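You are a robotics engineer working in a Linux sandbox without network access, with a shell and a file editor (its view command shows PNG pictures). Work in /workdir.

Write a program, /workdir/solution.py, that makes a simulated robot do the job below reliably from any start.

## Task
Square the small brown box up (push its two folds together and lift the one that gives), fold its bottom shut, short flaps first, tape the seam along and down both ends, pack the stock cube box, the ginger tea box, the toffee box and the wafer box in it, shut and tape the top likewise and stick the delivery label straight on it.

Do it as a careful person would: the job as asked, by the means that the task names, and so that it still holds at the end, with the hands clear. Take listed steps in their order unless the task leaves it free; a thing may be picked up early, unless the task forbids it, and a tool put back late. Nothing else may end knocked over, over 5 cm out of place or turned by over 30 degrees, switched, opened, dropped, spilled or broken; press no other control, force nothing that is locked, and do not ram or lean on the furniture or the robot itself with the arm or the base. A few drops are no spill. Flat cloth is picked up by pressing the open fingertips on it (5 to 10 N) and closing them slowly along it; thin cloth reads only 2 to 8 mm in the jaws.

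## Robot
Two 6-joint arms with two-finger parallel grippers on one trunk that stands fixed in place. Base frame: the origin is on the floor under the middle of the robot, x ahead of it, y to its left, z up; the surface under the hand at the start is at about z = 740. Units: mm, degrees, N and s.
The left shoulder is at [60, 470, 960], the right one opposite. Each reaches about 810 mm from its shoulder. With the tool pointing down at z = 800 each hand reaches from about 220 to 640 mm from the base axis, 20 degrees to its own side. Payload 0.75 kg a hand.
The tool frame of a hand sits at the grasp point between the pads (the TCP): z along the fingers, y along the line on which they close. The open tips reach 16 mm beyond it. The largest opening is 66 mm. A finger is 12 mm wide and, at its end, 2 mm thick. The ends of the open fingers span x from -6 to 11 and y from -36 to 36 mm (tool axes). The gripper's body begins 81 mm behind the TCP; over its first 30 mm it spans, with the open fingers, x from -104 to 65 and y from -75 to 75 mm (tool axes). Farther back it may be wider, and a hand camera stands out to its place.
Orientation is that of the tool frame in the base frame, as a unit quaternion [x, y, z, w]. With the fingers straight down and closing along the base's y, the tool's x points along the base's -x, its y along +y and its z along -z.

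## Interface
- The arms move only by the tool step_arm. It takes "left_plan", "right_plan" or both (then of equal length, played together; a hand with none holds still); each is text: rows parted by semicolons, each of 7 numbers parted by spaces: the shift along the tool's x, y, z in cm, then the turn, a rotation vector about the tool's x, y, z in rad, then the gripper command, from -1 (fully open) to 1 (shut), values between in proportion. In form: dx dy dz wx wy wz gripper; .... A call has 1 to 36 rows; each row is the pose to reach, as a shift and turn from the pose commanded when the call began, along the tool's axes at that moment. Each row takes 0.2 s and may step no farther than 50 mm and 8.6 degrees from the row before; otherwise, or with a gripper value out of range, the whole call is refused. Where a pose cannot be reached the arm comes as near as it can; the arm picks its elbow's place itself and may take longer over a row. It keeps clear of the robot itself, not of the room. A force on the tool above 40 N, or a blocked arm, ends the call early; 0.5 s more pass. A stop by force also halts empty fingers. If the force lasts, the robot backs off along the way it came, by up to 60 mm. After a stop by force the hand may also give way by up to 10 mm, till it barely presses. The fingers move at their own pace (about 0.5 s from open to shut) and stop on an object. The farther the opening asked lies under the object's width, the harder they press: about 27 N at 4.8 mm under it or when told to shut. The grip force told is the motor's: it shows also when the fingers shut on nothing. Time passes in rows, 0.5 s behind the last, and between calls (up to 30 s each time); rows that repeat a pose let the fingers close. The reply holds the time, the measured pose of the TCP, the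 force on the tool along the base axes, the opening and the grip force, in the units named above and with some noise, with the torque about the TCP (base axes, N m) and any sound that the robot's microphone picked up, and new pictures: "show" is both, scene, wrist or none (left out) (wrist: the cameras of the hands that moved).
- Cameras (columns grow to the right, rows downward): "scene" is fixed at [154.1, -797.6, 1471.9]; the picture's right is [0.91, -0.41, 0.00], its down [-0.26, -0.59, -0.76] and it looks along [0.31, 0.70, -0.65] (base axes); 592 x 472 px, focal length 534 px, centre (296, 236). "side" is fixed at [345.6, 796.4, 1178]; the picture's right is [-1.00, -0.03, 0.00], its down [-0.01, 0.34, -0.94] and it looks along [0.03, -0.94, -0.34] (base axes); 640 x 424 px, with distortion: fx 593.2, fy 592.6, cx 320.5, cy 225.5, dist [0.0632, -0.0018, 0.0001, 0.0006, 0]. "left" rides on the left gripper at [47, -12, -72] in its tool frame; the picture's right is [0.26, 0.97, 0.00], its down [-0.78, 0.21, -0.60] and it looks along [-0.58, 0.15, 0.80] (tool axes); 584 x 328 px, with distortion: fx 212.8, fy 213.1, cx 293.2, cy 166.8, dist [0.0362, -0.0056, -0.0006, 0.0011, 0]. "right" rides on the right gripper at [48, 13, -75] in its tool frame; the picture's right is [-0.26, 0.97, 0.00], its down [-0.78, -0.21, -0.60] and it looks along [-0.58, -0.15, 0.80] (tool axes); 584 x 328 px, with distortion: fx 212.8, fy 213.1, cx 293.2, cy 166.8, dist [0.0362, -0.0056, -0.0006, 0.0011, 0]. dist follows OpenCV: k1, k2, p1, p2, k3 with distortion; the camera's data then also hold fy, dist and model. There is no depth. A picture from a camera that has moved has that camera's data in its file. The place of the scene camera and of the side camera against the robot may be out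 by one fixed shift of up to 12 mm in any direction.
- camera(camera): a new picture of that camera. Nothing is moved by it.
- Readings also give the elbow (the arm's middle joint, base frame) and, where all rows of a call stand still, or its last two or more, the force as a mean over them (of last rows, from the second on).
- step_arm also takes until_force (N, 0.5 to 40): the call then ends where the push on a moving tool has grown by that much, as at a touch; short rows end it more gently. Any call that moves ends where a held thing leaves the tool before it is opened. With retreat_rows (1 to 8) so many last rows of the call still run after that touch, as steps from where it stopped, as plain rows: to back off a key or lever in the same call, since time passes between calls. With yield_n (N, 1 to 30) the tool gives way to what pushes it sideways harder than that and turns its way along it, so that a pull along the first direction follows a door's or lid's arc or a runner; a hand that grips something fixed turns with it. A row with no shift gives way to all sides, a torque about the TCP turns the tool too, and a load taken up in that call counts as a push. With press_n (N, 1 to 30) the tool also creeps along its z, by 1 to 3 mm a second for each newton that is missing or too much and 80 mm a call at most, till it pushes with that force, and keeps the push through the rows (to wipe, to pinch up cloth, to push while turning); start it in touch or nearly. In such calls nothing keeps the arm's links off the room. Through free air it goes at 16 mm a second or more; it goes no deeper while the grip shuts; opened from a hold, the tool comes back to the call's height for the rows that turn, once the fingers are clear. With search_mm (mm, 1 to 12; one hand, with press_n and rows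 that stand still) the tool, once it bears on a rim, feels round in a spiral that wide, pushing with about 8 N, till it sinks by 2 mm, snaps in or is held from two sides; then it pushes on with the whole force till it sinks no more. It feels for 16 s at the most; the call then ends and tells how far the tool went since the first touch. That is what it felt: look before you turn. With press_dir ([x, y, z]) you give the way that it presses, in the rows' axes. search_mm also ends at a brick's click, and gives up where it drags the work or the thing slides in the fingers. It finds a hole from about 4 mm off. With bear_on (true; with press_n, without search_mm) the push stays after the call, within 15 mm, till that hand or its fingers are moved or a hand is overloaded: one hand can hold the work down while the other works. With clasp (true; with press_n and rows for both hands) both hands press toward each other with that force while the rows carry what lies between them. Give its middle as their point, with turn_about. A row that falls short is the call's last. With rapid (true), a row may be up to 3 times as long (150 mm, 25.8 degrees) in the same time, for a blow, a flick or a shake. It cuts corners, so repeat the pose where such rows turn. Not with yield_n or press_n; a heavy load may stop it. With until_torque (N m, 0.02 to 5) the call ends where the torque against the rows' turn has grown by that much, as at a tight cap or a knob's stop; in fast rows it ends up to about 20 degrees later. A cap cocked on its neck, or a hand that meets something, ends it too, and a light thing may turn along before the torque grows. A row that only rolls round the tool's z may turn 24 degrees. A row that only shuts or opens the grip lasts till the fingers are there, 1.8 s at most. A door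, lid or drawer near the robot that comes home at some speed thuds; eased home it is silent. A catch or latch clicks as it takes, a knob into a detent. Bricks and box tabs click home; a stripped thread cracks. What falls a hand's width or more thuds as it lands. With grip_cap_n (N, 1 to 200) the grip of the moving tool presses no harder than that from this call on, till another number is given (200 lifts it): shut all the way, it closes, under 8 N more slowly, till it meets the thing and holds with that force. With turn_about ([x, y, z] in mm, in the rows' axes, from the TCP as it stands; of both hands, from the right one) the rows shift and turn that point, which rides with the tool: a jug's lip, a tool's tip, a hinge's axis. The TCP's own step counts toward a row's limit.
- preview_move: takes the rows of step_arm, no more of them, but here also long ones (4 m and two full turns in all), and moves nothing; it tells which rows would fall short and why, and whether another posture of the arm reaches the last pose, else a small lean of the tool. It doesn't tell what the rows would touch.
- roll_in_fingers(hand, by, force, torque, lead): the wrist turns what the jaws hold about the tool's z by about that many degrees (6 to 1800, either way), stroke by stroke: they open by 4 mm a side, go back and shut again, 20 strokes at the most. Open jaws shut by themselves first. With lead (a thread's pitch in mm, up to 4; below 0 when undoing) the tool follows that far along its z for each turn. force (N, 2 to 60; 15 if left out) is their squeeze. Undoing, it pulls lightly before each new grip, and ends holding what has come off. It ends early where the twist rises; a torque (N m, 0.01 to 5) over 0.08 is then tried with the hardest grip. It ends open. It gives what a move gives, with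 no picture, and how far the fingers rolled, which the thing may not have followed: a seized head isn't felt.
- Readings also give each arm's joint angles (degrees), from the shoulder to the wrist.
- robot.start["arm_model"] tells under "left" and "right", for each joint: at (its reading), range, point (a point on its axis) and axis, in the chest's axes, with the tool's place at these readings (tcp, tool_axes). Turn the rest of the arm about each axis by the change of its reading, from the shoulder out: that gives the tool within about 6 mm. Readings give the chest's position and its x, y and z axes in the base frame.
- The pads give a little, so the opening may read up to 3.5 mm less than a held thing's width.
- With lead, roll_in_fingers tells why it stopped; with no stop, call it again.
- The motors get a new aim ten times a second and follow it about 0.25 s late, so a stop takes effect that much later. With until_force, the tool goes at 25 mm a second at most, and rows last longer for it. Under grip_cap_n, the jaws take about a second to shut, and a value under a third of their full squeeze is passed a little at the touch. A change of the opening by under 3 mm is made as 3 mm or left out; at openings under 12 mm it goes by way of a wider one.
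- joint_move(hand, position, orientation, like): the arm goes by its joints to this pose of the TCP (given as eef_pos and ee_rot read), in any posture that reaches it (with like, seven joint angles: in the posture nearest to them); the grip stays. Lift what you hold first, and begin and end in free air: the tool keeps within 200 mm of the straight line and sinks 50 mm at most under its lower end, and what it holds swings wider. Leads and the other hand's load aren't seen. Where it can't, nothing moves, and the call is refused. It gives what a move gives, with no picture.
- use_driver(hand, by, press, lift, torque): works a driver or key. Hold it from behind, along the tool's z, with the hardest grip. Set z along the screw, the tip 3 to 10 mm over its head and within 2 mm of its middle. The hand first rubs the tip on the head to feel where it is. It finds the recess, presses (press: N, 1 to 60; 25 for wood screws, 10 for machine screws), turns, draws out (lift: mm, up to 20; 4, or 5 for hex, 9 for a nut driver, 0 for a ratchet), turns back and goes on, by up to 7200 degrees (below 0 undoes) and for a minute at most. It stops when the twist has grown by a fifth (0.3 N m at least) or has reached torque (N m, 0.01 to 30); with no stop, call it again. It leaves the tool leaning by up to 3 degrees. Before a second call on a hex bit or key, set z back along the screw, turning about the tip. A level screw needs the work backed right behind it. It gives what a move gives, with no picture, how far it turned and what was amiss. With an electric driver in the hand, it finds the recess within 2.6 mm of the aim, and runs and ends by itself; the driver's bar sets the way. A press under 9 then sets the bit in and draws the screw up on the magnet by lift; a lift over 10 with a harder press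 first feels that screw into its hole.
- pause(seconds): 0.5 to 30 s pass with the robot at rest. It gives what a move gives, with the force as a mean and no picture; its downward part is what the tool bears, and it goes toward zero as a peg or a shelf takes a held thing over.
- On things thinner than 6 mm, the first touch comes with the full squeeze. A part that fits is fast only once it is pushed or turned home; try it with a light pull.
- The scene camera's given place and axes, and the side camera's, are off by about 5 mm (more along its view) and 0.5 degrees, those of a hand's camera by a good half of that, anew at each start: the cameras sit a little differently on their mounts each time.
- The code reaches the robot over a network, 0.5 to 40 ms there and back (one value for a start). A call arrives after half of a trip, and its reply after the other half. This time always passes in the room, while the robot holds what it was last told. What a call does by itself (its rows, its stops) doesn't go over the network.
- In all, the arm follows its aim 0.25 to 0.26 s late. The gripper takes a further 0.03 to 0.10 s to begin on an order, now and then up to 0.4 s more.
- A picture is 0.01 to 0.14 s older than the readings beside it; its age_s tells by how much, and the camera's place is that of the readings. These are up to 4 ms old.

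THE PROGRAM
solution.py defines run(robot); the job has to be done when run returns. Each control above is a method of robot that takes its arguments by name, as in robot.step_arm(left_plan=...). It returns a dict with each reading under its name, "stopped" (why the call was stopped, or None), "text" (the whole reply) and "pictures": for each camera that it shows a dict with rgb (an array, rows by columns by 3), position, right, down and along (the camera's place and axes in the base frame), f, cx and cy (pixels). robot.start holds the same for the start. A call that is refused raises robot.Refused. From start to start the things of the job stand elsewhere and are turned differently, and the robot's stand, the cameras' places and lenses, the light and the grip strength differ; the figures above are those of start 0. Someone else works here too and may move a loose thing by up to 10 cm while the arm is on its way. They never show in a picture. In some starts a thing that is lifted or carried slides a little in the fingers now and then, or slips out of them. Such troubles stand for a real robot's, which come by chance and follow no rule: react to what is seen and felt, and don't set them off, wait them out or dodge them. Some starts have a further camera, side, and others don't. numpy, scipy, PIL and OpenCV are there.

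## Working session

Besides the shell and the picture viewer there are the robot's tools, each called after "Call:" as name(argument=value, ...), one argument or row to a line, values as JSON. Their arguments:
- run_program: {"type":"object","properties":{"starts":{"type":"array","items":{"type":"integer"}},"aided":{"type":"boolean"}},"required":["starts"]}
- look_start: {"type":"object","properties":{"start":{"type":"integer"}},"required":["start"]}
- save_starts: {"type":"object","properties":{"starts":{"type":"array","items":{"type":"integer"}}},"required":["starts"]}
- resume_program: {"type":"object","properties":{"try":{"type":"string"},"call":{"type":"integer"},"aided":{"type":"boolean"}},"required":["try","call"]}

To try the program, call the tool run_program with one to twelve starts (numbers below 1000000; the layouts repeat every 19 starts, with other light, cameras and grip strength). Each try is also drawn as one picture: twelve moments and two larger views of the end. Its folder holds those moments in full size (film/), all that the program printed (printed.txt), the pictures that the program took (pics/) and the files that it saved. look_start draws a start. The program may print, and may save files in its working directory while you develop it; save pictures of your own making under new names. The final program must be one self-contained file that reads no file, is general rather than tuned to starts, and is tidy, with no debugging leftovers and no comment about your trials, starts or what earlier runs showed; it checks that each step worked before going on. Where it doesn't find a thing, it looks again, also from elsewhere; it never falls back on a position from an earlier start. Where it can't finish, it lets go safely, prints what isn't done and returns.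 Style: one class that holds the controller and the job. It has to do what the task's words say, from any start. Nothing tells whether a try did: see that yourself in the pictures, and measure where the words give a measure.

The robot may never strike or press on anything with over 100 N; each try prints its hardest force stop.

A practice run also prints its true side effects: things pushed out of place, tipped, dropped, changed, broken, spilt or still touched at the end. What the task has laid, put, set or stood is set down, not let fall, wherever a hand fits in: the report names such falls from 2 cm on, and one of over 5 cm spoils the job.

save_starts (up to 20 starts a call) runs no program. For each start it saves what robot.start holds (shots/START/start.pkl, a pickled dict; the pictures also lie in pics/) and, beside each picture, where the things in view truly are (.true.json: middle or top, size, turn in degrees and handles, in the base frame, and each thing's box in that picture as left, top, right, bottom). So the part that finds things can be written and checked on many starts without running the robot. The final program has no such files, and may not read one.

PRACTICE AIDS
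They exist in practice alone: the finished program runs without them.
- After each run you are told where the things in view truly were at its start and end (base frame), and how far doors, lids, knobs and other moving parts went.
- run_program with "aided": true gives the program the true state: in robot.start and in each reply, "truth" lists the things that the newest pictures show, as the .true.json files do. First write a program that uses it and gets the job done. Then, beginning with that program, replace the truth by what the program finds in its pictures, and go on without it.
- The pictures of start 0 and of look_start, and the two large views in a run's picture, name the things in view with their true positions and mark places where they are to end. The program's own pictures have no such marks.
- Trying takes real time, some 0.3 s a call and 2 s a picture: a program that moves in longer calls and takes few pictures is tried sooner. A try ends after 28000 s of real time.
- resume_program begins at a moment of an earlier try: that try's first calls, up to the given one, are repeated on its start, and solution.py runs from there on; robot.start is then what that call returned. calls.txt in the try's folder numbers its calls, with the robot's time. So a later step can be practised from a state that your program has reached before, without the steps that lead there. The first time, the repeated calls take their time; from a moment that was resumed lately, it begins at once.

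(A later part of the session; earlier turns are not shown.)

View /workdir/view/s1.png

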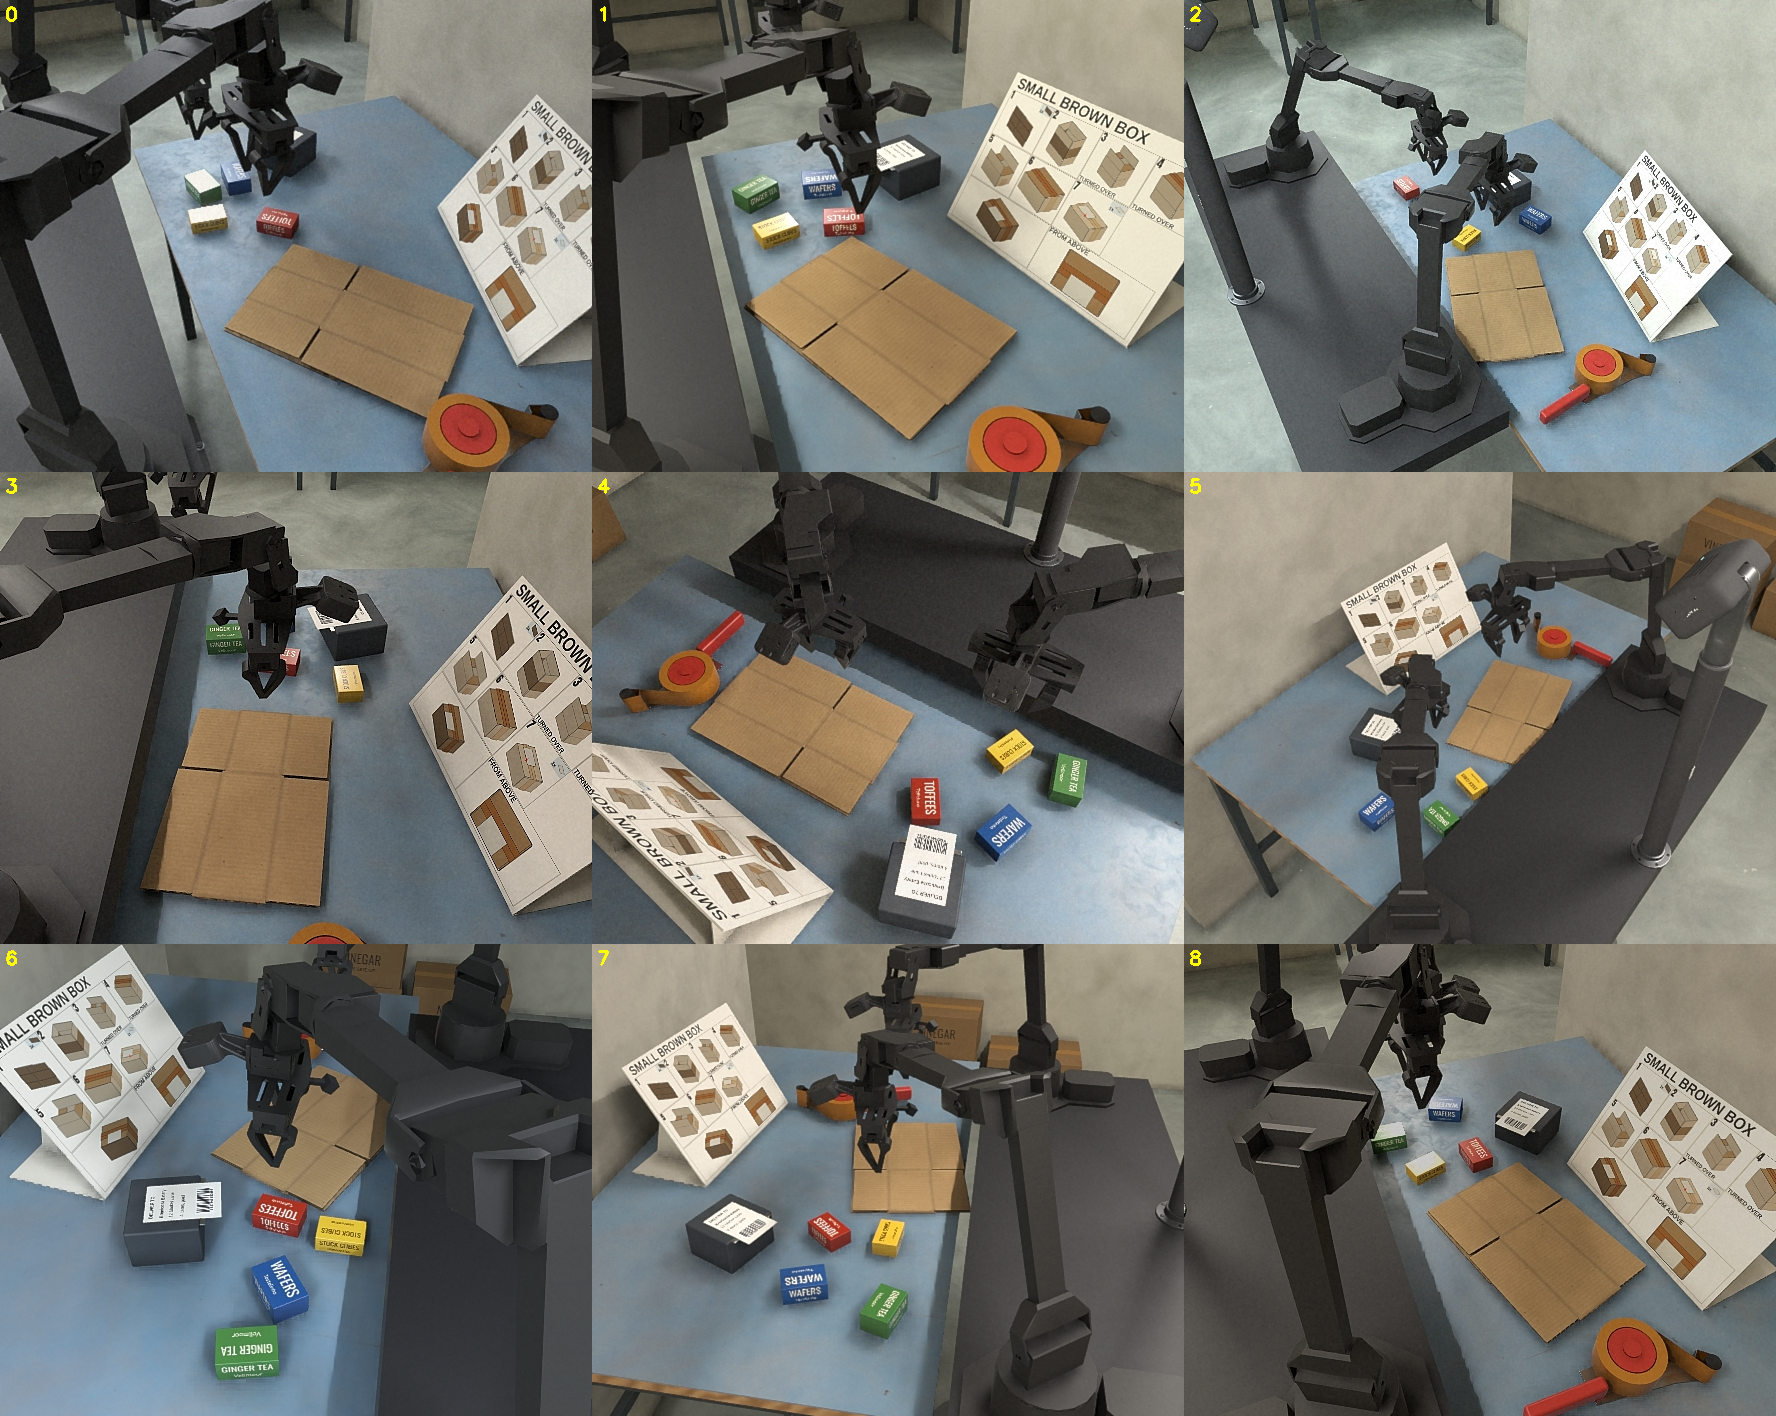

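View /workdir/view/s2.png

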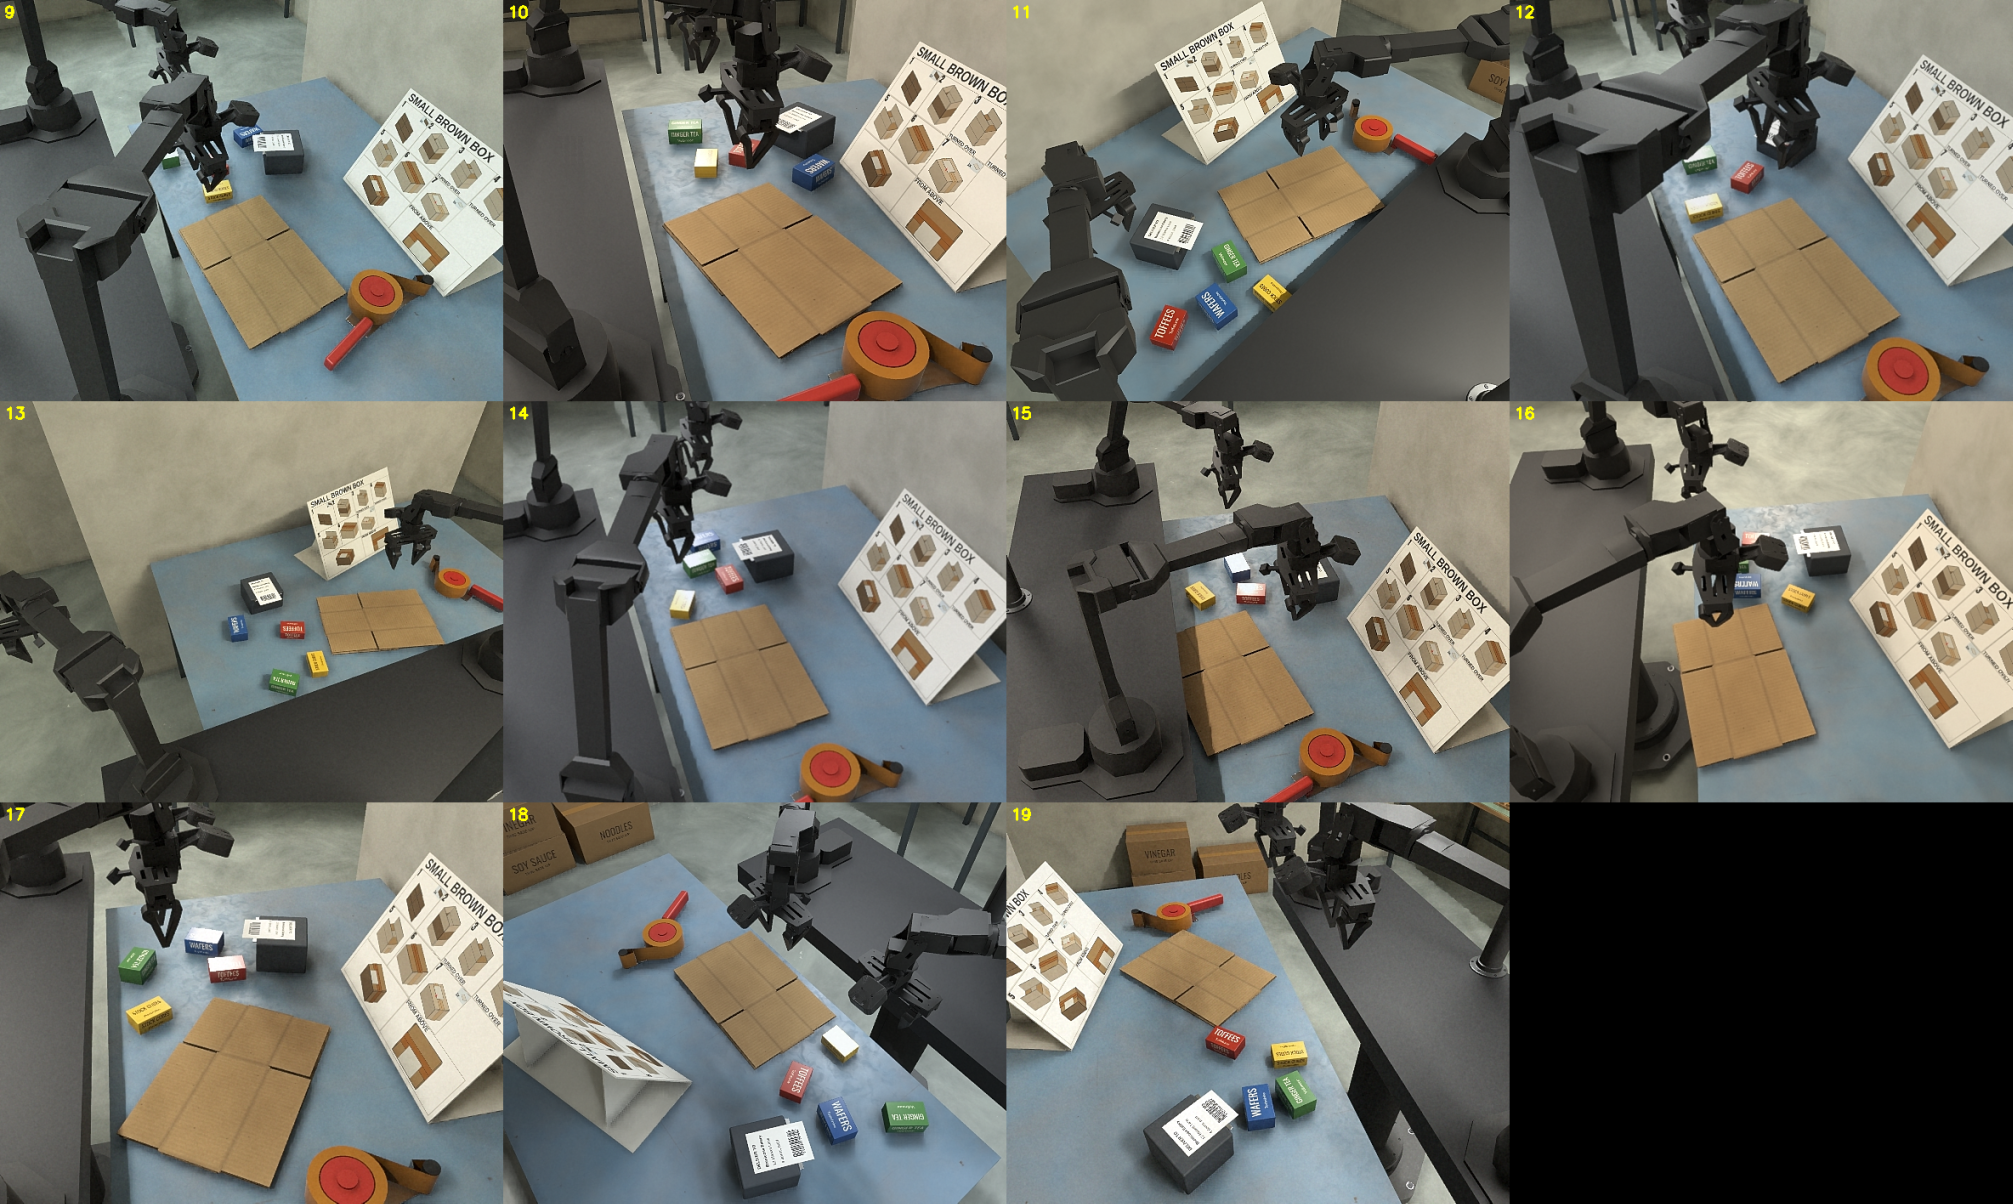

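```bash
cd /workdir && python3 - <<'E'
import json,pickle
for s in [15]:
    T={}
    for c in ['scene','right','left','side']:
        for t in json.load(open(f'shots/{s}/pics/000_{c}.true.json'))['things']: T[t['name']]=t
    for t in T.values():
        t.pop('box',None);print(t)
names=set()
for s in range(20):
    for c in ['scene','right','left','side']:
        for t in json.load(open(f'shots/{s}/pics/000_{c}.true.json'))['things']: names.add(t['name'])
print(names)
E
```

```text
{'name': 'stock cube box', 'centre': [253.0, 12.0, 755.0], 'size': [75.0, 48.0, 30.0], 'yaw': 117.0, 'tilt': 0, 'foot_top_z': [740.0, 770.0]}
{'name': 'small brown box inside', 'top': [227.0, -202.0, 818.0], 'size': [208.0, 138.0], 'yaw': -76.0}
{'name': 'ginger tea box', 'centre': [280.0, 212.0, 760.0], 'size': [80.0, 52.0, 40.0], 'yaw': -116.0, 'tilt': 0, 'foot_top_z': [740.0, 780.0]}
{'name': 'toffee box', 'centre': [389.0, -7.0, 756.0], 'size': [78.0, 50.0, 32.0], 'yaw': -14.0, 'tilt': 0, 'foot_top_z': [740.0, 772.0]}
{'name': 'wafer box', 'centre': [370.0, 105.0, 759.0], 'size': [80.0, 54.0, 38.0], 'yaw': -82.0, 'tilt': 0, 'foot_top_z': [740.0, 778.0]}
{'name': 'delivery label', 'centre': [529.0, -11.0, 815.0], 'size': [76.0, 114.0, 0.0], 'yaw': -86.0, 'tilt': 0, 'foot_top_z': [814.0, 816.0]}
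{'name': 'small brown box back top flap', 'centre': [392.0, -315.0, 751.0], 'handles': [[421.0, -308.0, 751.0]], 'moves': 'turns', 'axis': [-0.24, 0.97, 0.0], 'pivot': [355.0, -324.0, 751.0], 'now': 0.0, 'shut_open': [90.0, 0.0]}
{'name': 'small brown box right top flap', 'centre': [397.0, -350.0, 744.0], 'handles': [[426.0, -343.0, 744.0]], 'moves': 'turns', 'axis': [0.24, -0.97, 0.03], 'pivot': [360.0, -359.0, 744.0], 'now': -0.0, 'shut_open': [90.0, 0.0]}
{'name': 'small brown box back wall', 'centre': [306.0, -337.0, 751.0], 'moves': 'turns', 'axis': [-0.97, -0.24, 0.0], 'pivot': [332.0, -443.0, 749.0], 'now': 178.0, 'shut_open': [90.0, 0.0]}
{'name': 'small brown box right wall', 'centre': [314.0, -371.0, 744.0], 'moves': 'turns', 'axis': [-0.97, -0.24, 0.0], 'pivot': [296.0, -298.0, 743.0], 'now': 2.0, 'shut_open': [90.0, 0.0]}
{'name': 'label feeder', 'centre': [555.0, -9.0, 777.0], 'size': [120.0, 118.0, 75.0], 'yaw': -86.0, 'tilt': 0, 'foot_top_z': [740.0, 815.0]}
{'name': 'red tape gun', 'centre': [414.0, -553.0, 769.0], 'size': [307.0, 125.0, 58.0], 'yaw': 21.0, 'tilt': 0, 'foot_top_z': [740.0, 798.0], 'handles': [[333.0, -602.0, 769.0]]}
{'name': 'small brown box left top flap', 'centre': [344.0, -137.0, 748.0], 'handles': [[373.0, -129.0, 748.0]], 'moves': 'turns', 'axis': [-0.24, 0.97, -0.03], 'pivot': [307.0, -146.0, 748.0], 'now': 0.0, 'shut_open': [90.0, 0.0]}
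{'name': 'small brown box back bottom flap', 'centre': [220.0, -358.0, 751.0], 'handles': [[199.0, -399.0, 751.0]], 'moves': 'turns', 'axis': [0.24, -0.97, 0.0], 'pivot': [257.0, -349.0, 751.0], 'now': 0.0, 'shut_open': [90.0, 0.0]}
{'name': 'small brown box right bottom flap', 'centre': [232.0, -391.0, 744.0], 'handles': [[197.0, -375.0, 744.0]], 'moves': 'turns', 'axis': [-0.24, 0.97, -0.03], 'pivot': [269.0, -382.0, 744.0], 'now': -0.0, 'shut_open': [90.0, 0.0]}
{'name': 'small brown box front top flap', 'centre': [356.0, -170.0, 742.0], 'handles': [[385.0, -163.0, 742.0]], 'moves': 'turns', 'axis': [0.24, -0.97, 0.0], 'pivot': [319.0, -179.0, 742.0], 'now': 0.0, 'shut_open': [90.0, 0.0]}
{'small brown box front top flap', 'wafer box', 'small brown box', 'red tape gun', 'small brown box left wall', 'small brown box back wall', 'small brown box back top flap', 'small brown box right wall', 'label feeder', 'small brown box right top flap', 'ginger tea box', 'small brown box left top flap', 'toffee box', 'stock cube box', 'small brown box left bottom flap', 'small brown box right bottom flap', 'small brown box inside', 'delivery label', 'small brown box back bottom flap', 'small brown box front bottom flap'}
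```

```bash
cd /workdir && cat > solution.py <<'E'
import os, sys, time, json
import numpy as np
def run(robot):
    print(os.getcwd(), os.listdir('.'), sys.version)
    print([a for a in dir(robot) if not a.startswith('_')])
    print(robot.start.keys())
    print(json.dumps(robot.start.get('truth'))[:600])
    t=time.time()
    r=robot.step_arm(left_plan="0 0 -2 0 0 0 -1;0 0 -4 0 0 0 -1;0 0 -6 0 0 0 -1", right_plan="0 -4 0 0 0 0 -1;0 -8 0 0 0 0 -1;0 -12 0 0 0 0 -1")
    print(time.time()-t, r.keys()); print(r['text'])
    t=time.time()
    r=robot.preview_move(left_plan="0 0 -2 0 0 0 -1;-60 0 -4 0 0 0 -1")
    print(time.time()-t, r.keys()); print(r['text'])
    r=robot.preview_move(left_plan="0 0 0 0 0 0 -1")
    print(r['text'])
    t=time.time()
    r=robot.camera(camera='right')
    print(time.time()-t, r.keys()); print(r['text'])
    t=time.time()
    r=robot.joint_move(hand='right', position=[400,-500,1000], orientation=[0,1,0,0])
    print(time.time()-t, r.keys()); print(r['text'])
    t=time.time()
    r=robot.pause(seconds=2)
    print(time.time()-t, r.keys()); print(r['text'])
    t=time.time()
    r=robot.step_arm(right_plan="0 0 0 0 0 0 -1;0 0 0 0 0 0 -1", show='both')
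    print(time.time()-t, r.keys()); print(r['text'])
    print([t['name'] for t in r['truth']] if isinstance(r['truth'],list) else r['truth'].keys())
E
```

```text
(no output)
```

Call:
run_program(
  starts=[4],
  aided=true,
)

```text
start 4: the program ran to its end; ended at 6 s after 7 calls; force stops 0; side effects: none; picture: runs/002_start4/film.png
truly, at the start (base frame, mm): small brown box middle [401.0, -155.0, 742.0], turned -88.0 degrees; stock cube box middle [257.0, 144.0, 755.0], turned -22.0 degrees; small brown box inside top [356.0, -157.0, 818.0], turned -88.0 degrees; ginger tea box middle [259.0, 260.0, 760.0], turned 14.0 degrees; toffee box middle [431.0, 62.0, 756.0], turned 32.0 degrees; wafer box middle [412.0, 204.0, 759.0], turned -18.0 degrees; delivery label middle [546.0, 127.0, 815.0], turned -71.0 degrees; small brown box left wall middle [399.0, -120.0, 748.0], turned to 2.0 degrees (shut 90.0, open 0.0); small brown box left bottom flap middle [315.0, -124.0, 748.0], turned to 0.0 degrees (shut 90.0, open 0.0); small brown box front bottom flap middle [312.0, -159.0, 742.0], turned to 0.0 degrees (shut 90.0, open 0.0); small brown box left top flap middle [484.0, -117.0, 748.0], turned to 0.0 degrees (shut 90.0, open 0.0); small brown box front top flap middle [490.0, -152.0, 742.0], turned to 0.0 degrees (shut 90.0, open 0.0); small brown box back wall middle [407.0, -305.0, 751.0], turned to 178.0 degrees (shut 90.0, open 0.0); small brown box back bottom flap middle [318.0, -309.0, 751.0], turned to 0.0 degrees (shut 90.0, open 0.0); small brown box back top flap middle [496.0, -302.0, 751.0], turned to 0.0 degrees (shut 90.0, open 0.0); label feeder middle [570.0, 135.0, 777.0], turned -71.0 degrees
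truly, at the end (base frame, mm): small brown box middle [401.0, -155.0, 742.0], turned -88.0 degrees; stock cube box middle [257.0, 144.0, 755.0], turned -22.0 degrees; small brown box inside top [356.0, -157.0, 818.0], turned -88.0 degrees; ginger tea box middle [259.0, 260.0, 760.0], turned 14.0 degrees; toffee box middle [431.0, 62.0, 756.0], turned 32.0 degrees; wafer box middle [412.0, 204.0, 759.0], turned -18.0 degrees; delivery label middle [546.0, 127.0, 815.0], turned -71.0 degrees; red tape gun middle [417.0, -492.0, 769.0], turned 0.0 degrees; small brown box right wall middle [408.0, -340.0, 744.0], turned to 2.0 degrees (shut 90.0, open 0.0); small brown box back wall middle [407.0, -305.0, 751.0], turned to 178.0 degrees (shut 90.0, open 0.0); small brown box right top flap middle [493.0, -337.0, 744.0], turned to -0.0 degrees (shut 90.0, open 0.0); small brown box back bottom flap middle [318.0, -309.0, 751.0], turned to 0.0 degrees (shut 90.0, open 0.0); small brown box back top flap middle [496.0, -302.0, 751.0], turned to 0.0 degrees (shut 90.0, open 0.0); label feeder middle [570.0, 135.0, 777.0], turned -71.0 degrees; small brown box left bottom flap middle [315.0, -124.0, 748.0], turned to 0.0 degrees (shut 90.0, open 0.0); small brown box left wall middle [399.0, -120.0, 748.0], turned to 2.0 degrees (shut 90.0, open 0.0)
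truly, parts that move: small brown box left wall turns from 90 (shut) to 0 (open) degrees: 2 at the start, 2 to 2 on the way, 2 at the end; small brown box left bottom flap turns from 90 (shut) to 0 (open) degrees: 0 at the start, 0 to 0 on the way, 0 at the end; small brown box front bottom flap turns from 90 (shut) to 0 (open) degrees: 0 at the start, 0 to 0 on the way, 0 at the end; small brown box left top flap turns from 90 (shut) to 0 (open) degrees: 0 at the start, 0 to 0 on the way, 0 at the end; small brown box front top flap turns from 90 (shut) to 0 (open) degrees: 0 at the start, 0 to 0 on the way, 0 at the end; small brown box back wall turns from 90 (shut) to 0 (open) degrees: 178 at the start, 178 to 178 on the way, 178 at the end; small brown box back bottom flap turns from 90 (shut) to 0 (open) degrees: 0 at the start, 0 to 0 on the way, 0 at the end; small brown box back top flap turns from 90 (shut) to 0 (open) degrees: 0 at the start, 0 to 0 on the way, 0 at the end
tures'])
clock: 5.1
left_eef_pos: [326.7, 139.5, 1048.1]
left_ee_rot: [0.0, 1.0, 0.011, -0.01]
left_contact_force: [-1.4, 1.0, -2.7]
left_mean force: [-1.59, 1.61, -2.61]
left_wrist_torque: [-0.08, -0.1, 0.01]
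left_width: 65.9
left_grasp_force: 0.0
left_joint angles: [51.1, 14.1, 0.0, 73.7, 0.0, 93.9, 51.0]
left_elbow: [142.1, 367.7, 1236.1]
right_eef_pos: [401.5, -499.4, 989.3]
right_ee_rot: [-0.001, 1.0, 0.001, -0.014]
right_contact_force: [3.9, 0.3, -0.2]
right_mean force: [4.24, -0.11, 0.01]
right_wrist_torque: [0.0, -0.13, -0.04]
right_width: 65.9
right_grasp_force: 0.0
right_joint angles: [-4.9, -0.5, 0.0, 104.3, 0.0, 77.9, -5.1]
right_elbow: [117.1, -475.1, 1260.1]
chest position: [-0.1, -0.0, 960.0]
chest axes: [[1.0, 0.0, 0.0], [0.0, 1.0, 0.0], [0.0, 0.0, 1.0]]
1.5590918064117432 dict_keys(['stopped', 'text', 'clock', 'left_eef_pos', 'left_ee_rot', 'left_contact_force', 'left_mean force', 'left_wrist_torque', 'left_width', 'left_grasp_force', 'left_joint angles', 'left_elbow', 'right_eef_pos', 'right_ee_rot', 'right_contact_force', 'right_mean force', 'right_wrist_torque', 'right_width', 'right_grasp_force', 'right_joint angles', 'right_elbow', "right joints allow a turn about the tool's z of", 'chest position', 'chest axes', 'truth', 'pictures'])
clock: 6.0
left_eef_pos: [326.8, 139.5, 1048.1]
left_ee_rot: [0.0, 1.0, 0.011, -0.01]
left_contact_force: [-1.6, 1.9, -2.5]
left_mean force: [-1.32, 1.32, -2.81]
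left_wrist_torque: [-0.04, -0.14, 0.02]
left_width: 65.9
left_grasp_force: 0.0
left_joint angles: [51.1, 14.1, 0.0, 73.7, 0.0, 93.9, 51.0]
left_elbow: [142.1, 367.7, 1236.1]
right_eef_pos: [401.5, -499.4, 989.3]
right_ee_rot: [-0.001, 1.0, 0.001, -0.014]
right_contact_force: [4.6, -0.8, -0.1]
right_mean force: [4.32, 0.0, -0.04]
right_wrist_torque: [0.0, -0.08, 0.01]
right_width: 65.9
right_grasp_force: 0.1
right_joint angles: [-4.9, -0.5, 0.0, 104.3, 0.0, 77.9, -5.1]
right_elbow: [117.1, -475.1, 1260.1]
right joints allow a turn about the tool's z of: [180.0, -170.0]
chest position: [-0.1, -0.0, 960.0]
chest axes: [[1.0, 0.0, 0.0], [0.0, 1.0, 0.0], [0.0, 0.0, 1.0]]
['small brown box', 'stock cube box', 'small brown box inside', 'ginger tea box', 'toffee box', 'wafer box', 'delivery label', 'red tape gun', 'small brown box right wall', 'small brown box back wall', 'small brown box right top flap', 'small brown box back bottom flap', 'small brown box back top flap', 'label feeder', 'small brown box left bottom flap', 'small brown box left wall']
```

```bash
cd /workdir && ls -R runs | head -50; head -c 4500 runs/002_start4/printed.txt; cat runs/002_start4/calls.txt
```

```text
runs:
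002_start4

runs/002_start4:
calls.txt
film
film.png
pics
printed.txt
solution.py

runs/002_start4/film:
00_0s.png
01_0s.png
02_5s.png
03_5s.png
04_5s.png
05_5s.png
06_6s.png
07_6s.png
08_6s.png
09_6s.png
10_6s.png
11_6s.png

runs/002_start4/pics:
000_left.json
000_left.png
000_right.json
000_right.png
000_scene.json
000_scene.png
000_side.json
000_side.png
004_right.json
004_right.png
008_right.json
008_right.png
008_scene.json
008_scene.png
/workdir/runs/002_start4 ['.link', 'solution.py', 'printed.txt', 'pics'] 3.13.15 (main, Aug  5 2026, 12:25:43) [GCC 15.3.0]
['Refused', 'start']
dict_keys(['stopped', 'text', 'clock', 'left_eef_pos', 'left_ee_rot', 'left_contact_force', 'left_wrist_torque', 'left_width', 'left_grasp_force', 'left_joint angles', 'left_elbow', 'right_eef_pos', 'right_ee_rot', 'right_contact_force', 'right_wrist_torque', 'right_width', 'right_grasp_force', 'right_joint angles', 'right_elbow', 'chest position', 'chest axes', 'truth', 'pictures', 'arm_model'])
[{"name": "small brown box", "centre": [401.0, -155.0, 742.0], "size": [220.0, 101.0, 4.0], "yaw": -88.0, "tilt": 0, "foot_top_z": [740.0, 743.0]}, {"name": "stock cube box", "centre": [257.0, 144.0, 755.0], "size": [75.0, 48.0, 30.0], "yaw": -22.0, "tilt": 0, "foot_top_z": [740.0, 770.0]}, {"name": "small brown box inside", "top": [356.0, -157.0, 818.0], "size": [208.0, 138.0], "yaw": -88.0}, {"name": "ginger tea box", "centre": [259.0, 260.0, 760.0], "size": [80.0, 52.0, 40.0], "yaw": 14.0, "tilt": 0, "foot_top_z": [740.0, 780.0]}, {"name": "toffee box", "centre": [431.0, 62.0, 756.0], "size
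0.8369452953338623 dict_keys(['stopped', 'text', 'clock', 'left_eef_pos', 'left_ee_rot', 'left_contact_force', 'left_wrist_torque', 'left_width', 'left_grasp_force', 'left_joint angles', 'left_elbow', 'right_eef_pos', 'right_ee_rot', 'right_contact_force', 'right_wrist_torque', 'right_width', 'right_grasp_force', 'right_joint angles', 'right_elbow', "left joints allow a turn about the tool's z of", "right joints allow a turn about the tool's z of", 'chest position', 'chest axes', 'truth', 'pictures'])
clock: 1.1
left_eef_pos: [326.6, 139.6, 1047.5]
left_ee_rot: [0.0, 1.0, 0.011, -0.01]
left_contact_force: [-1.5, 1.5, -2.1]
left_wrist_torque: [-0.11, -0.09, 0.0]
left_width: 65.9
left_grasp_force: 0.0
left_joint angles: [51.1, 14.1, 0.0, 73.9, 0.0, 93.8, 51.1]
left_elbow: [142.1, 367.7, 1236.1]
right_eef_pos: [387.0, -280.5, 968.0]
right_ee_rot: [-0.001, 1.0, -0.008, -0.015]
right_contact_force: [4.7, 3.1, 0.2]
right_wrist_torque: [0.0, 0.12, -0.01]
right_width: 65.9
right_grasp_force: 0.1
right_joint angles: [30.0, 7.1, 0.0, 98.9, 0.1, 75.9, 29.8]
right_elbow: [143.1, -422.0, 1249.9]
left joints allow a turn about the tool's z of: [220.0, -120.0]
right joints allow a turn about the tool's z of: [140.0, -200.0]
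chest position: [-0.1, -0.0, 960.0]
chest axes: [[1.0, 0.0, 0.0], [0.0, 1.0, 0.0], [0.0, 0.0, 1.0]]
0.10841584205627441 dict_keys(['stopped', 'text', 'left hand would fall short', 'truth', 'pictures'])
left hand would fall short: row 2 (row 2: the arm is stretched; short by 475.0 mm and 0.0 degrees; no clear posture reaches the last pose from here)
every row is in reach
0.523700475692749 dict_keys(['stopped', 'text', 'taken', 'truth', 'pictures'])
taken
1.0202431678771973 dict_keys(['stopped', 'text', 'clock', 'left_eef_pos', 'left_ee_rot', 'left_contact_force', 'left_wrist_torque', 'left_width', 'left_grasp_force', 'left_joint angles', 'left_elbow', 'right_eef_pos', 'right_ee_rot', 'right_contact_force', 'right_wrist_torque', 'right_width', 'right_grasp_force', 'right_joint angles', 'right_elbow', 'chest position', 'chest axes', 'truth', 'pictures'])
clock: 2.6
left_eef_pos: [326.7, 139.5, 1048.1]
left_ee_rot: [0.0, 1.0, 0.011, -0.01]
left_contact_force: [-2.4, 2.4, -3.3]
left_wrist_torque: [-0.13, -0.1, 0.03]
left_width: 65.9
left_grasp_force: 0.1
left_joint angles: [51.1, 14.1, 0.0, 73.7, 0.0, 93.9, 51.0]
left_elbow: [142.1, 367.7, 1236.1]
right_eef_pos: [402.2, -499.1, 989.3]
right_ee_rot: [-0.001, 1.0, 0.002, -0.012]
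right_contact_force: [4.6, 0.1, 1.0]
right_wrist_torque: [0.02, -0.1, 0.0]
right_width: 65.9
right_grasp_force: 0.0
right_joint angles: [-4.9, -0.5, 0.0, 104.3, 0.1, 77.6, -5.1]
right_elbow: [117.1, -475.1, 1260.1]
chest position: [-0.1, -0.0, 960.0]
chest axes: [[1.0, 0.0, 0.0], [0.0, 1.0, 0.0], [0.0, 0.0, 1.0]]
1.4813523292541504 dict_keys(['stopped', 'text', 'clock', 'left_eef_pos', 'left_ee_rot', 'left_contact_force', 'left_mean force', 'left_wrist_torque', 'left_width', 'left_grasp_force', 'left_joint angles', 'left_elbow', 'right_eef_pos', 'right_ee_rot', 'right_contact_force', 'right_mean force', 'right_wrist_torque', 'right_width', 'right_grasp_force', 'right_joint angles', 'right_elbow', 'chest position', 'chest axes', 'truth', 'pictures'])
clock: 5.1
left_eef_pos: [326.7, 139.5, 1048.1]
left_ee_rot: [0.0, 1.0, 0.011, -0.01]
left_contact_force: [-1.4, 1.0, -2.7]1 1.1 s step_arm
2 1.1 s preview_move
3 1.2 s preview_move
4 1.2 s camera
5 2.6 s joint_move
6 5.1 s pause
7 6.0 s step_arm
```

View /workdir/runs/002_start4/film.png

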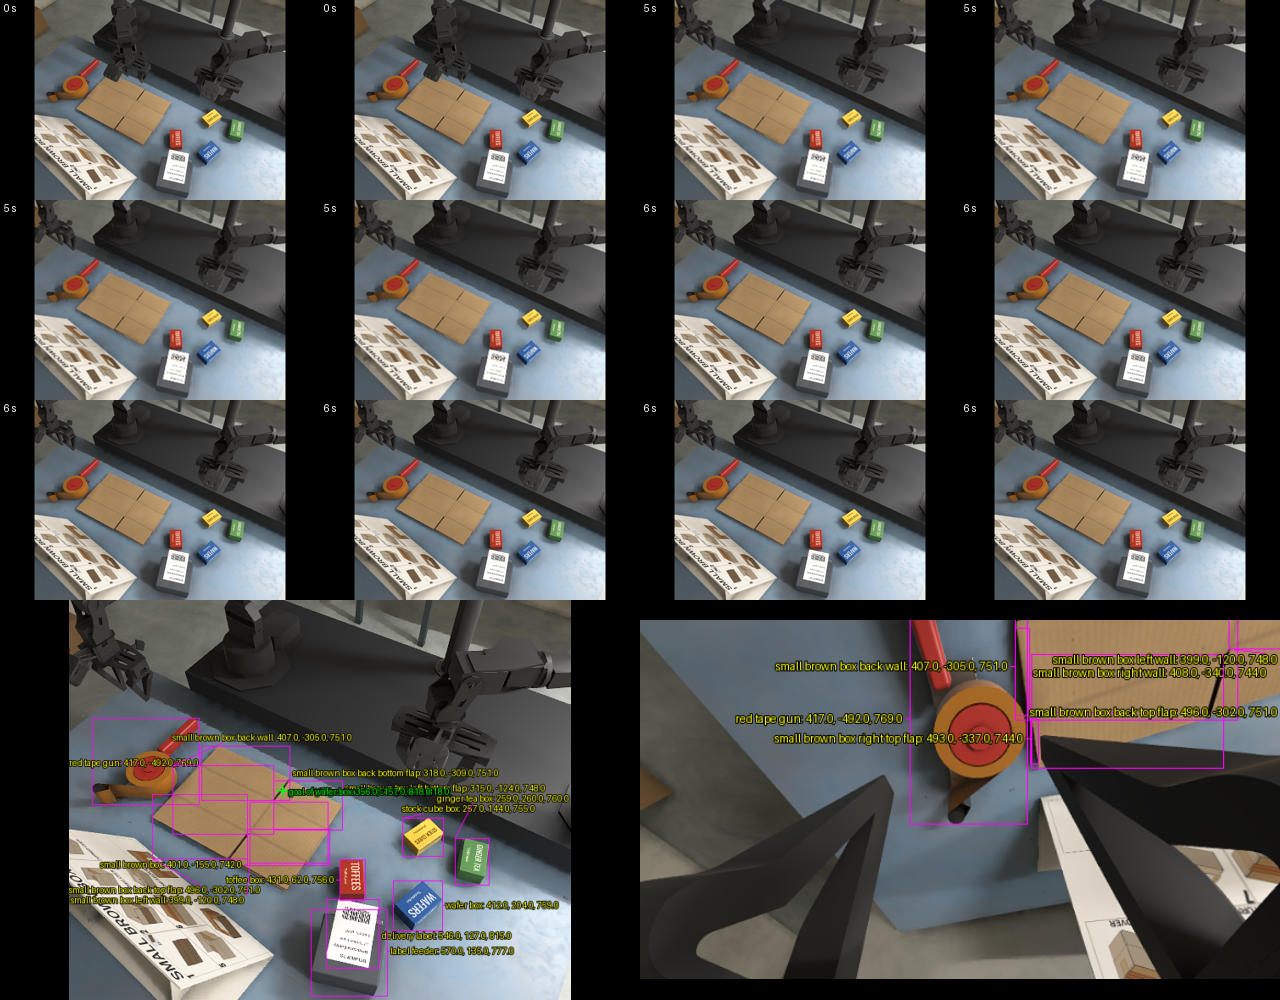

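```bash
cd /workdir && mkdir -p dev exp && cat > dev/lib0.py <<'E'
import json, math, time
import numpy as np
import cv2
from scipy.spatial.transform import Rotation as Rot

SIDE = {'left': 1.0, 'right': -1.0}
LO = np.radians([-175, -104, 2, -175, -105, -175.])
HI = np.radians([175, 70, 178, 175, 126, 175.])
UP = np.array([0, 0, 1.])

def unit(v):
    v = np.asarray(v, float); return v / np.linalg.norm(v)
def rot(axis, deg):
    return Rot.from_rotvec(unit(axis) * math.radians(deg)).as_matrix()
def rx(a): c, s = math.cos(a), math.sin(a); return np.array([[1, 0, 0], [0, c, -s], [0, s, c]])
def ry(a): c, s = math.cos(a), math.sin(a); return np.array([[c, 0, s], [0, 1, 0], [-s, 0, c]])
def rz(a): c, s = math.cos(a), math.sin(a); return np.array([[c, -s, 0], [s, c, 0], [0, 0, 1]])
def pose(p, R=np.eye(3)):
    T = np.eye(4); T[:3, :3] = R; T[:3, 3] = p; return T
def inv(T):
    return pose(-T[:3, :3].T @ T[:3, 3], T[:3, :3].T)
def axes(z, y=None, x=None):
    z = unit(z)
    if y is not None:
        x = unit(np.cross(y, z)); y = np.cross(z, x)
    else:
        y = unit(np.cross(z, x)); x = np.cross(y, z)
    return np.column_stack([x, y, z])
DOWN = axes([0, 0, -1], [0, 1, 0])
FLANGE = np.array([[0, 0, 1.], [0, 1, 0], [-1, 0, 0]])   # tool axes in the last link
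def sign(hand):
    s = -SIDE[hand]; return np.array([s, 1, 1, s, 1, s])
def frames(hand, q):
    """link frames for joint readings q (rad, 6)."""
    q = np.asarray(q) * sign(hand)
    p = np.array([60, 470 * SIDE[hand], 960.]); R = rz(q[0]); F = [pose(p, R)]
    R = R @ ry(q[1]); F.append(pose(p, R))
    p = p + R @ [59.55, 0, 300]; R = R @ ry(q[2] - math.pi / 2); F.append(pose(p, R))
    p = p + R @ [200, 0, 0]; R = R @ rx(q[3]); F.append(pose(p, R))
    p = p + R @ [100, 0, 0]; R = R @ ry(q[4]); F.append(pose(p, R))
    p = p + R @ [199.74, 0, 0]; R = R @ rx(q[5]); F.append(pose(p, R @ FLANGE))
    return F
def fk(hand, q): return frames(hand, q)[-1]
def jac(hand, q):
    F = frames(hand, q); p = F[-1][:3, 3]
    ax = [F[0][:3, 2], F[1][:3, 1], F[2][:3, 1], F[3][:3, 0], F[4][:3, 1], F[5][:3, 2]]
    J = np.array([np.r_[np.cross(a, p - f[:3, 3]), a] for a, f in zip(ax, F)]).T
    return J * sign(hand)
def ik_all(hand, T):
    R = T[:3, :3] @ FLANGE.T
    w = T[:3, 3] - 199.74 * R[:, 0] - [60, 470 * SIDE[hand], 960.]
    q0 = math.atan2(w[1], w[0]); r = math.hypot(w[0], w[1]); d = math.hypot(r, w[2])
    a = math.hypot(59.55, 300); b = 300.; off = math.atan2(59.55, 300)
    if d > a + b - 1e-6 or d < 20: return []
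    A = math.acos((a * a + d * d - b * b) / (2 * a * d)); B = math.acos((a * a + b * b - d * d) / (2 * a * b))
    q1 = math.pi / 2 - (math.atan2(w[2], r) + A) - off
    q2 = math.pi - B + off
    M = (rz(q0) @ ry(q1 + q2 - math.pi / 2)).T @ R
    out = []
    for s in (1, -1):
        q4 = s * math.acos(max(-1, min(1, M[0, 0])))
        q3 = math.atan2(s * M[1, 0], -s * M[2, 0]); q5 = math.atan2(s * M[0, 1], s * M[0, 2])
        out.append(np.array([q0, q1, q2, q3, q4, q5]) * sign(hand))
    return out
def ik(hand, T, near=None):
    c = [q for q in ik_all(hand, T) if (q > LO).all() and (q < HI).all()]
    if not c: return None
    return c[0] if near is None else min(c, key=lambda q: np.abs(q - near).sum())
def between(A, B, s):
    w = Rot.from_matrix(A[:3, :3].T @ B[:3, :3]).as_rotvec()
    return pose(A[:3, 3] + s * (B[:3, 3] - A[:3, 3]), A[:3, :3] @ Rot.from_rotvec(s * w).as_matrix())
def gap(A, B):
    return np.linalg.norm(A[:3, 3] - B[:3, 3]), math.degrees(Rot.from_matrix(A[:3, :3].T @ B[:3, :3]).magnitude())
E
cat > tools/t_kin.py <<'E'
import sys,pickle; sys.path.insert(0,'dev')
from lib0 import *
np.set_printoptions(precision=2,suppress=True)
for s in [0,4,13]:
    d=pickle.load(open(f'shots/{s}/start.pkl','rb'))
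    for h in SIDE:
        q=np.radians(np.delete(d['arm_model'][h]['at'],2))
        T=fk(h,q); M=pose(d[h+'_eef_pos'],Rot.from_quat(d[h+'_ee_rot']).as_matrix())
        print(T[:3,3]-M[:3,3],gap(T,M),np.degrees(ik(h,M)-q))
        p=d['pictures'][h]; C=pose(p['position'],np.column_stack([p['right'],p['down'],p['along']]))
        X=inv(T)@C; print(X[:3,3],X[:3,:3].T.ravel(),p['f'],p['cx'],p['cy'],p['rgb'].shape)
for s in range(20):
    d=pickle.load(open(f'shots/{s}/start.pkl','rb'))
    o=[]
    for h in SIDE:
        q=np.radians(np.delete(d['arm_model'][h]['at'],2));T=fk(h,q)
        p=d['pictures'][h]; C=pose(p['position'],np.column_stack([p['right'],p['down'],p['along']]))
        X=inv(T)@C; o+=[X[:3,3].round(0),p['f']]
    print(s,*o,d['pictures']['side']['position'],d['pictures']['scene']['f'])
E
python3 tools/t_kin.py
```

```text
[ 0.02 -0.07 -0.1 ] (np.float64(0.12376225668251548), 0.10009838685938997) [ 0.03 -0.06  0.07 -0.08 -0.07  0.04]
[ 45.11 -13.45 -72.93] [ 0.26  0.97  0.   -0.78  0.21 -0.6  -0.58  0.15  0.8 ] 212.8 293.2 166.8 (328, 584, 3)
[-0.08  0.18 -0.02] (np.float64(0.1957690691586953), 0.04719086777979107) [-0.01 -0.03  0.03 -0.04 -0.03 -0.01]
[ 49.61  12.83 -75.29] [-0.26  0.97  0.   -0.78 -0.2  -0.6  -0.58 -0.15  0.8 ] 212.8 293.2 166.8 (328, 584, 3)
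[-0.1  -0.08 -0.02] (np.float64(0.12998199997818333), 0.1313932500095293) [-0.01 -0.07  0.09 -0.01 -0.12  0.08]
[ 46.57 -14.04 -75.46] [ 0.26  0.97  0.   -0.77  0.2  -0.6  -0.58  0.15  0.8 ] 212.8 293.2 166.8 (328, 584, 3)
[ 0.09 -0.17 -0.08] (np.float64(0.20664604385930216), 0.15125882146360434) [ 0.05 -0.07  0.09 -0.07 -0.13  0.14]
[ 49.53  12.93 -75.61] [-0.26  0.97 -0.   -0.77 -0.21 -0.6  -0.58 -0.15  0.8 ] 212.8 293.2 166.8 (328, 584, 3)
[0.02 0.1  0.19] (np.float64(0.2126268873428303), 0.07115250966114627) [ 0.   -0.05  0.1   0.02 -0.11  0.02]
[ 46.79 -13.71 -75.38] [ 0.26  0.97 -0.   -0.78  0.21 -0.6  -0.58  0.15  0.8 ] 212.8 293.2 166.8 (328, 584, 3)
[-0.17 -0.03  0.15] (np.float64(0.22943062269874806), 0.14912954409842294) [ 0.06 -0.01  0.04 -0.13 -0.1   0.12]
[ 49.66  12.81 -75.51] [-0.26  0.97 -0.   -0.78 -0.21 -0.6  -0.58 -0.15  0.8 ] 212.8 293.2 166.8 (328, 584, 3)
0 [ 45. -13. -73.] 212.8 [ 50.  13. -75.] 212.8 [ 345.6  796.4 1178. ] 534.5
1 [ 47. -14. -75.] 212.8 [ 50.  12. -76.] 212.8 [  106.2 -1637.5  1280.2] 559.1
2 [ 47. -14. -75.] 212.8 [ 50.  13. -75.] 212.8 [ 252.6  821.2 1170.6] 648.4
3 [ 47. -14. -75.] 212.8 [ 50.  13. -75.] 212.8 [  125.  -1547.1  1547.1] 549.9
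4 [ 47. -14. -75.] 212.8 [ 50.  13. -76.] 212.8 [ 274.8  833.8 1095.2] 535.5
5 [ 47. -14. -75.] 212.8 [ 50.  13. -75.] 212.8 [  51.6  768.9 1183.5] 648.4
6 [ 47. -14. -75.] 212.8 [ 50.  13. -76.] 212.8 [ 137.1 1116.9 1102.5] 571.0
7 [ 47. -14. -76.] 212.8 [ 49.  13. -75.] 212.8 [1138.8 1366.7 1391.5] 648.4
8 [ 47. -14. -75.] 212.8 [ 49.  13. -75.] 212.8 [  -82.4 -1647.9  1324. ] 491.2
9 [ 47. -14. -76.] 212.8 [ 50.  13. -75.] 212.8 [ -134.3 -1567.2  1342.7] 464.9
10 [ 46. -14. -75.] 212.8 [ 50.  13. -75.] 212.8 [ 641.1 1082.7 1154.8] 561.9
11 [ 47. -14. -75.] 212.8 [ 49.  13. -76.] 212.8 [  85.4 -879.7 1227.5] 502.4
12 [ 47. -14. -75.] 212.8 [ 49.  13. -75.] 212.8 [ 137.5  736.5 1126.9] 506.0
13 [ 47. -14. -75.] 212.8 [ 50.  13. -76.] 212.8 [  336.1 -1084.   1237.2] 471.8
14 [ 47. -14. -75.] 212.8 [ 50.  13. -75.] 212.8 [   48.  -1533.3  1400.4] 648.4
15 [ 47. -14. -75.] 212.8 [ 50.  13. -76.] 212.8 [  409.8 -1063.2  1050. ] 648.4
16 [ 47. -14. -75.] 212.8 [ 49.  13. -75.] 212.8 [-294.   341.8 1152.4] 484.2
17 [ 47. -14. -75.] 212.8 [ 50.  13. -76.] 212.8 [-184.3  497.1 1241.3] 597.0
18 [ 47. -14. -75.] 212.8 [ 50.  13. -76.] 212.8 [ 557.7 -993.7 1191. ] 531.2
19 [ 47. -14. -76.] 212.8 [ 50.  13. -76.] 212.8 [ -12.4 -825.8 1289.3] 487.5
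```

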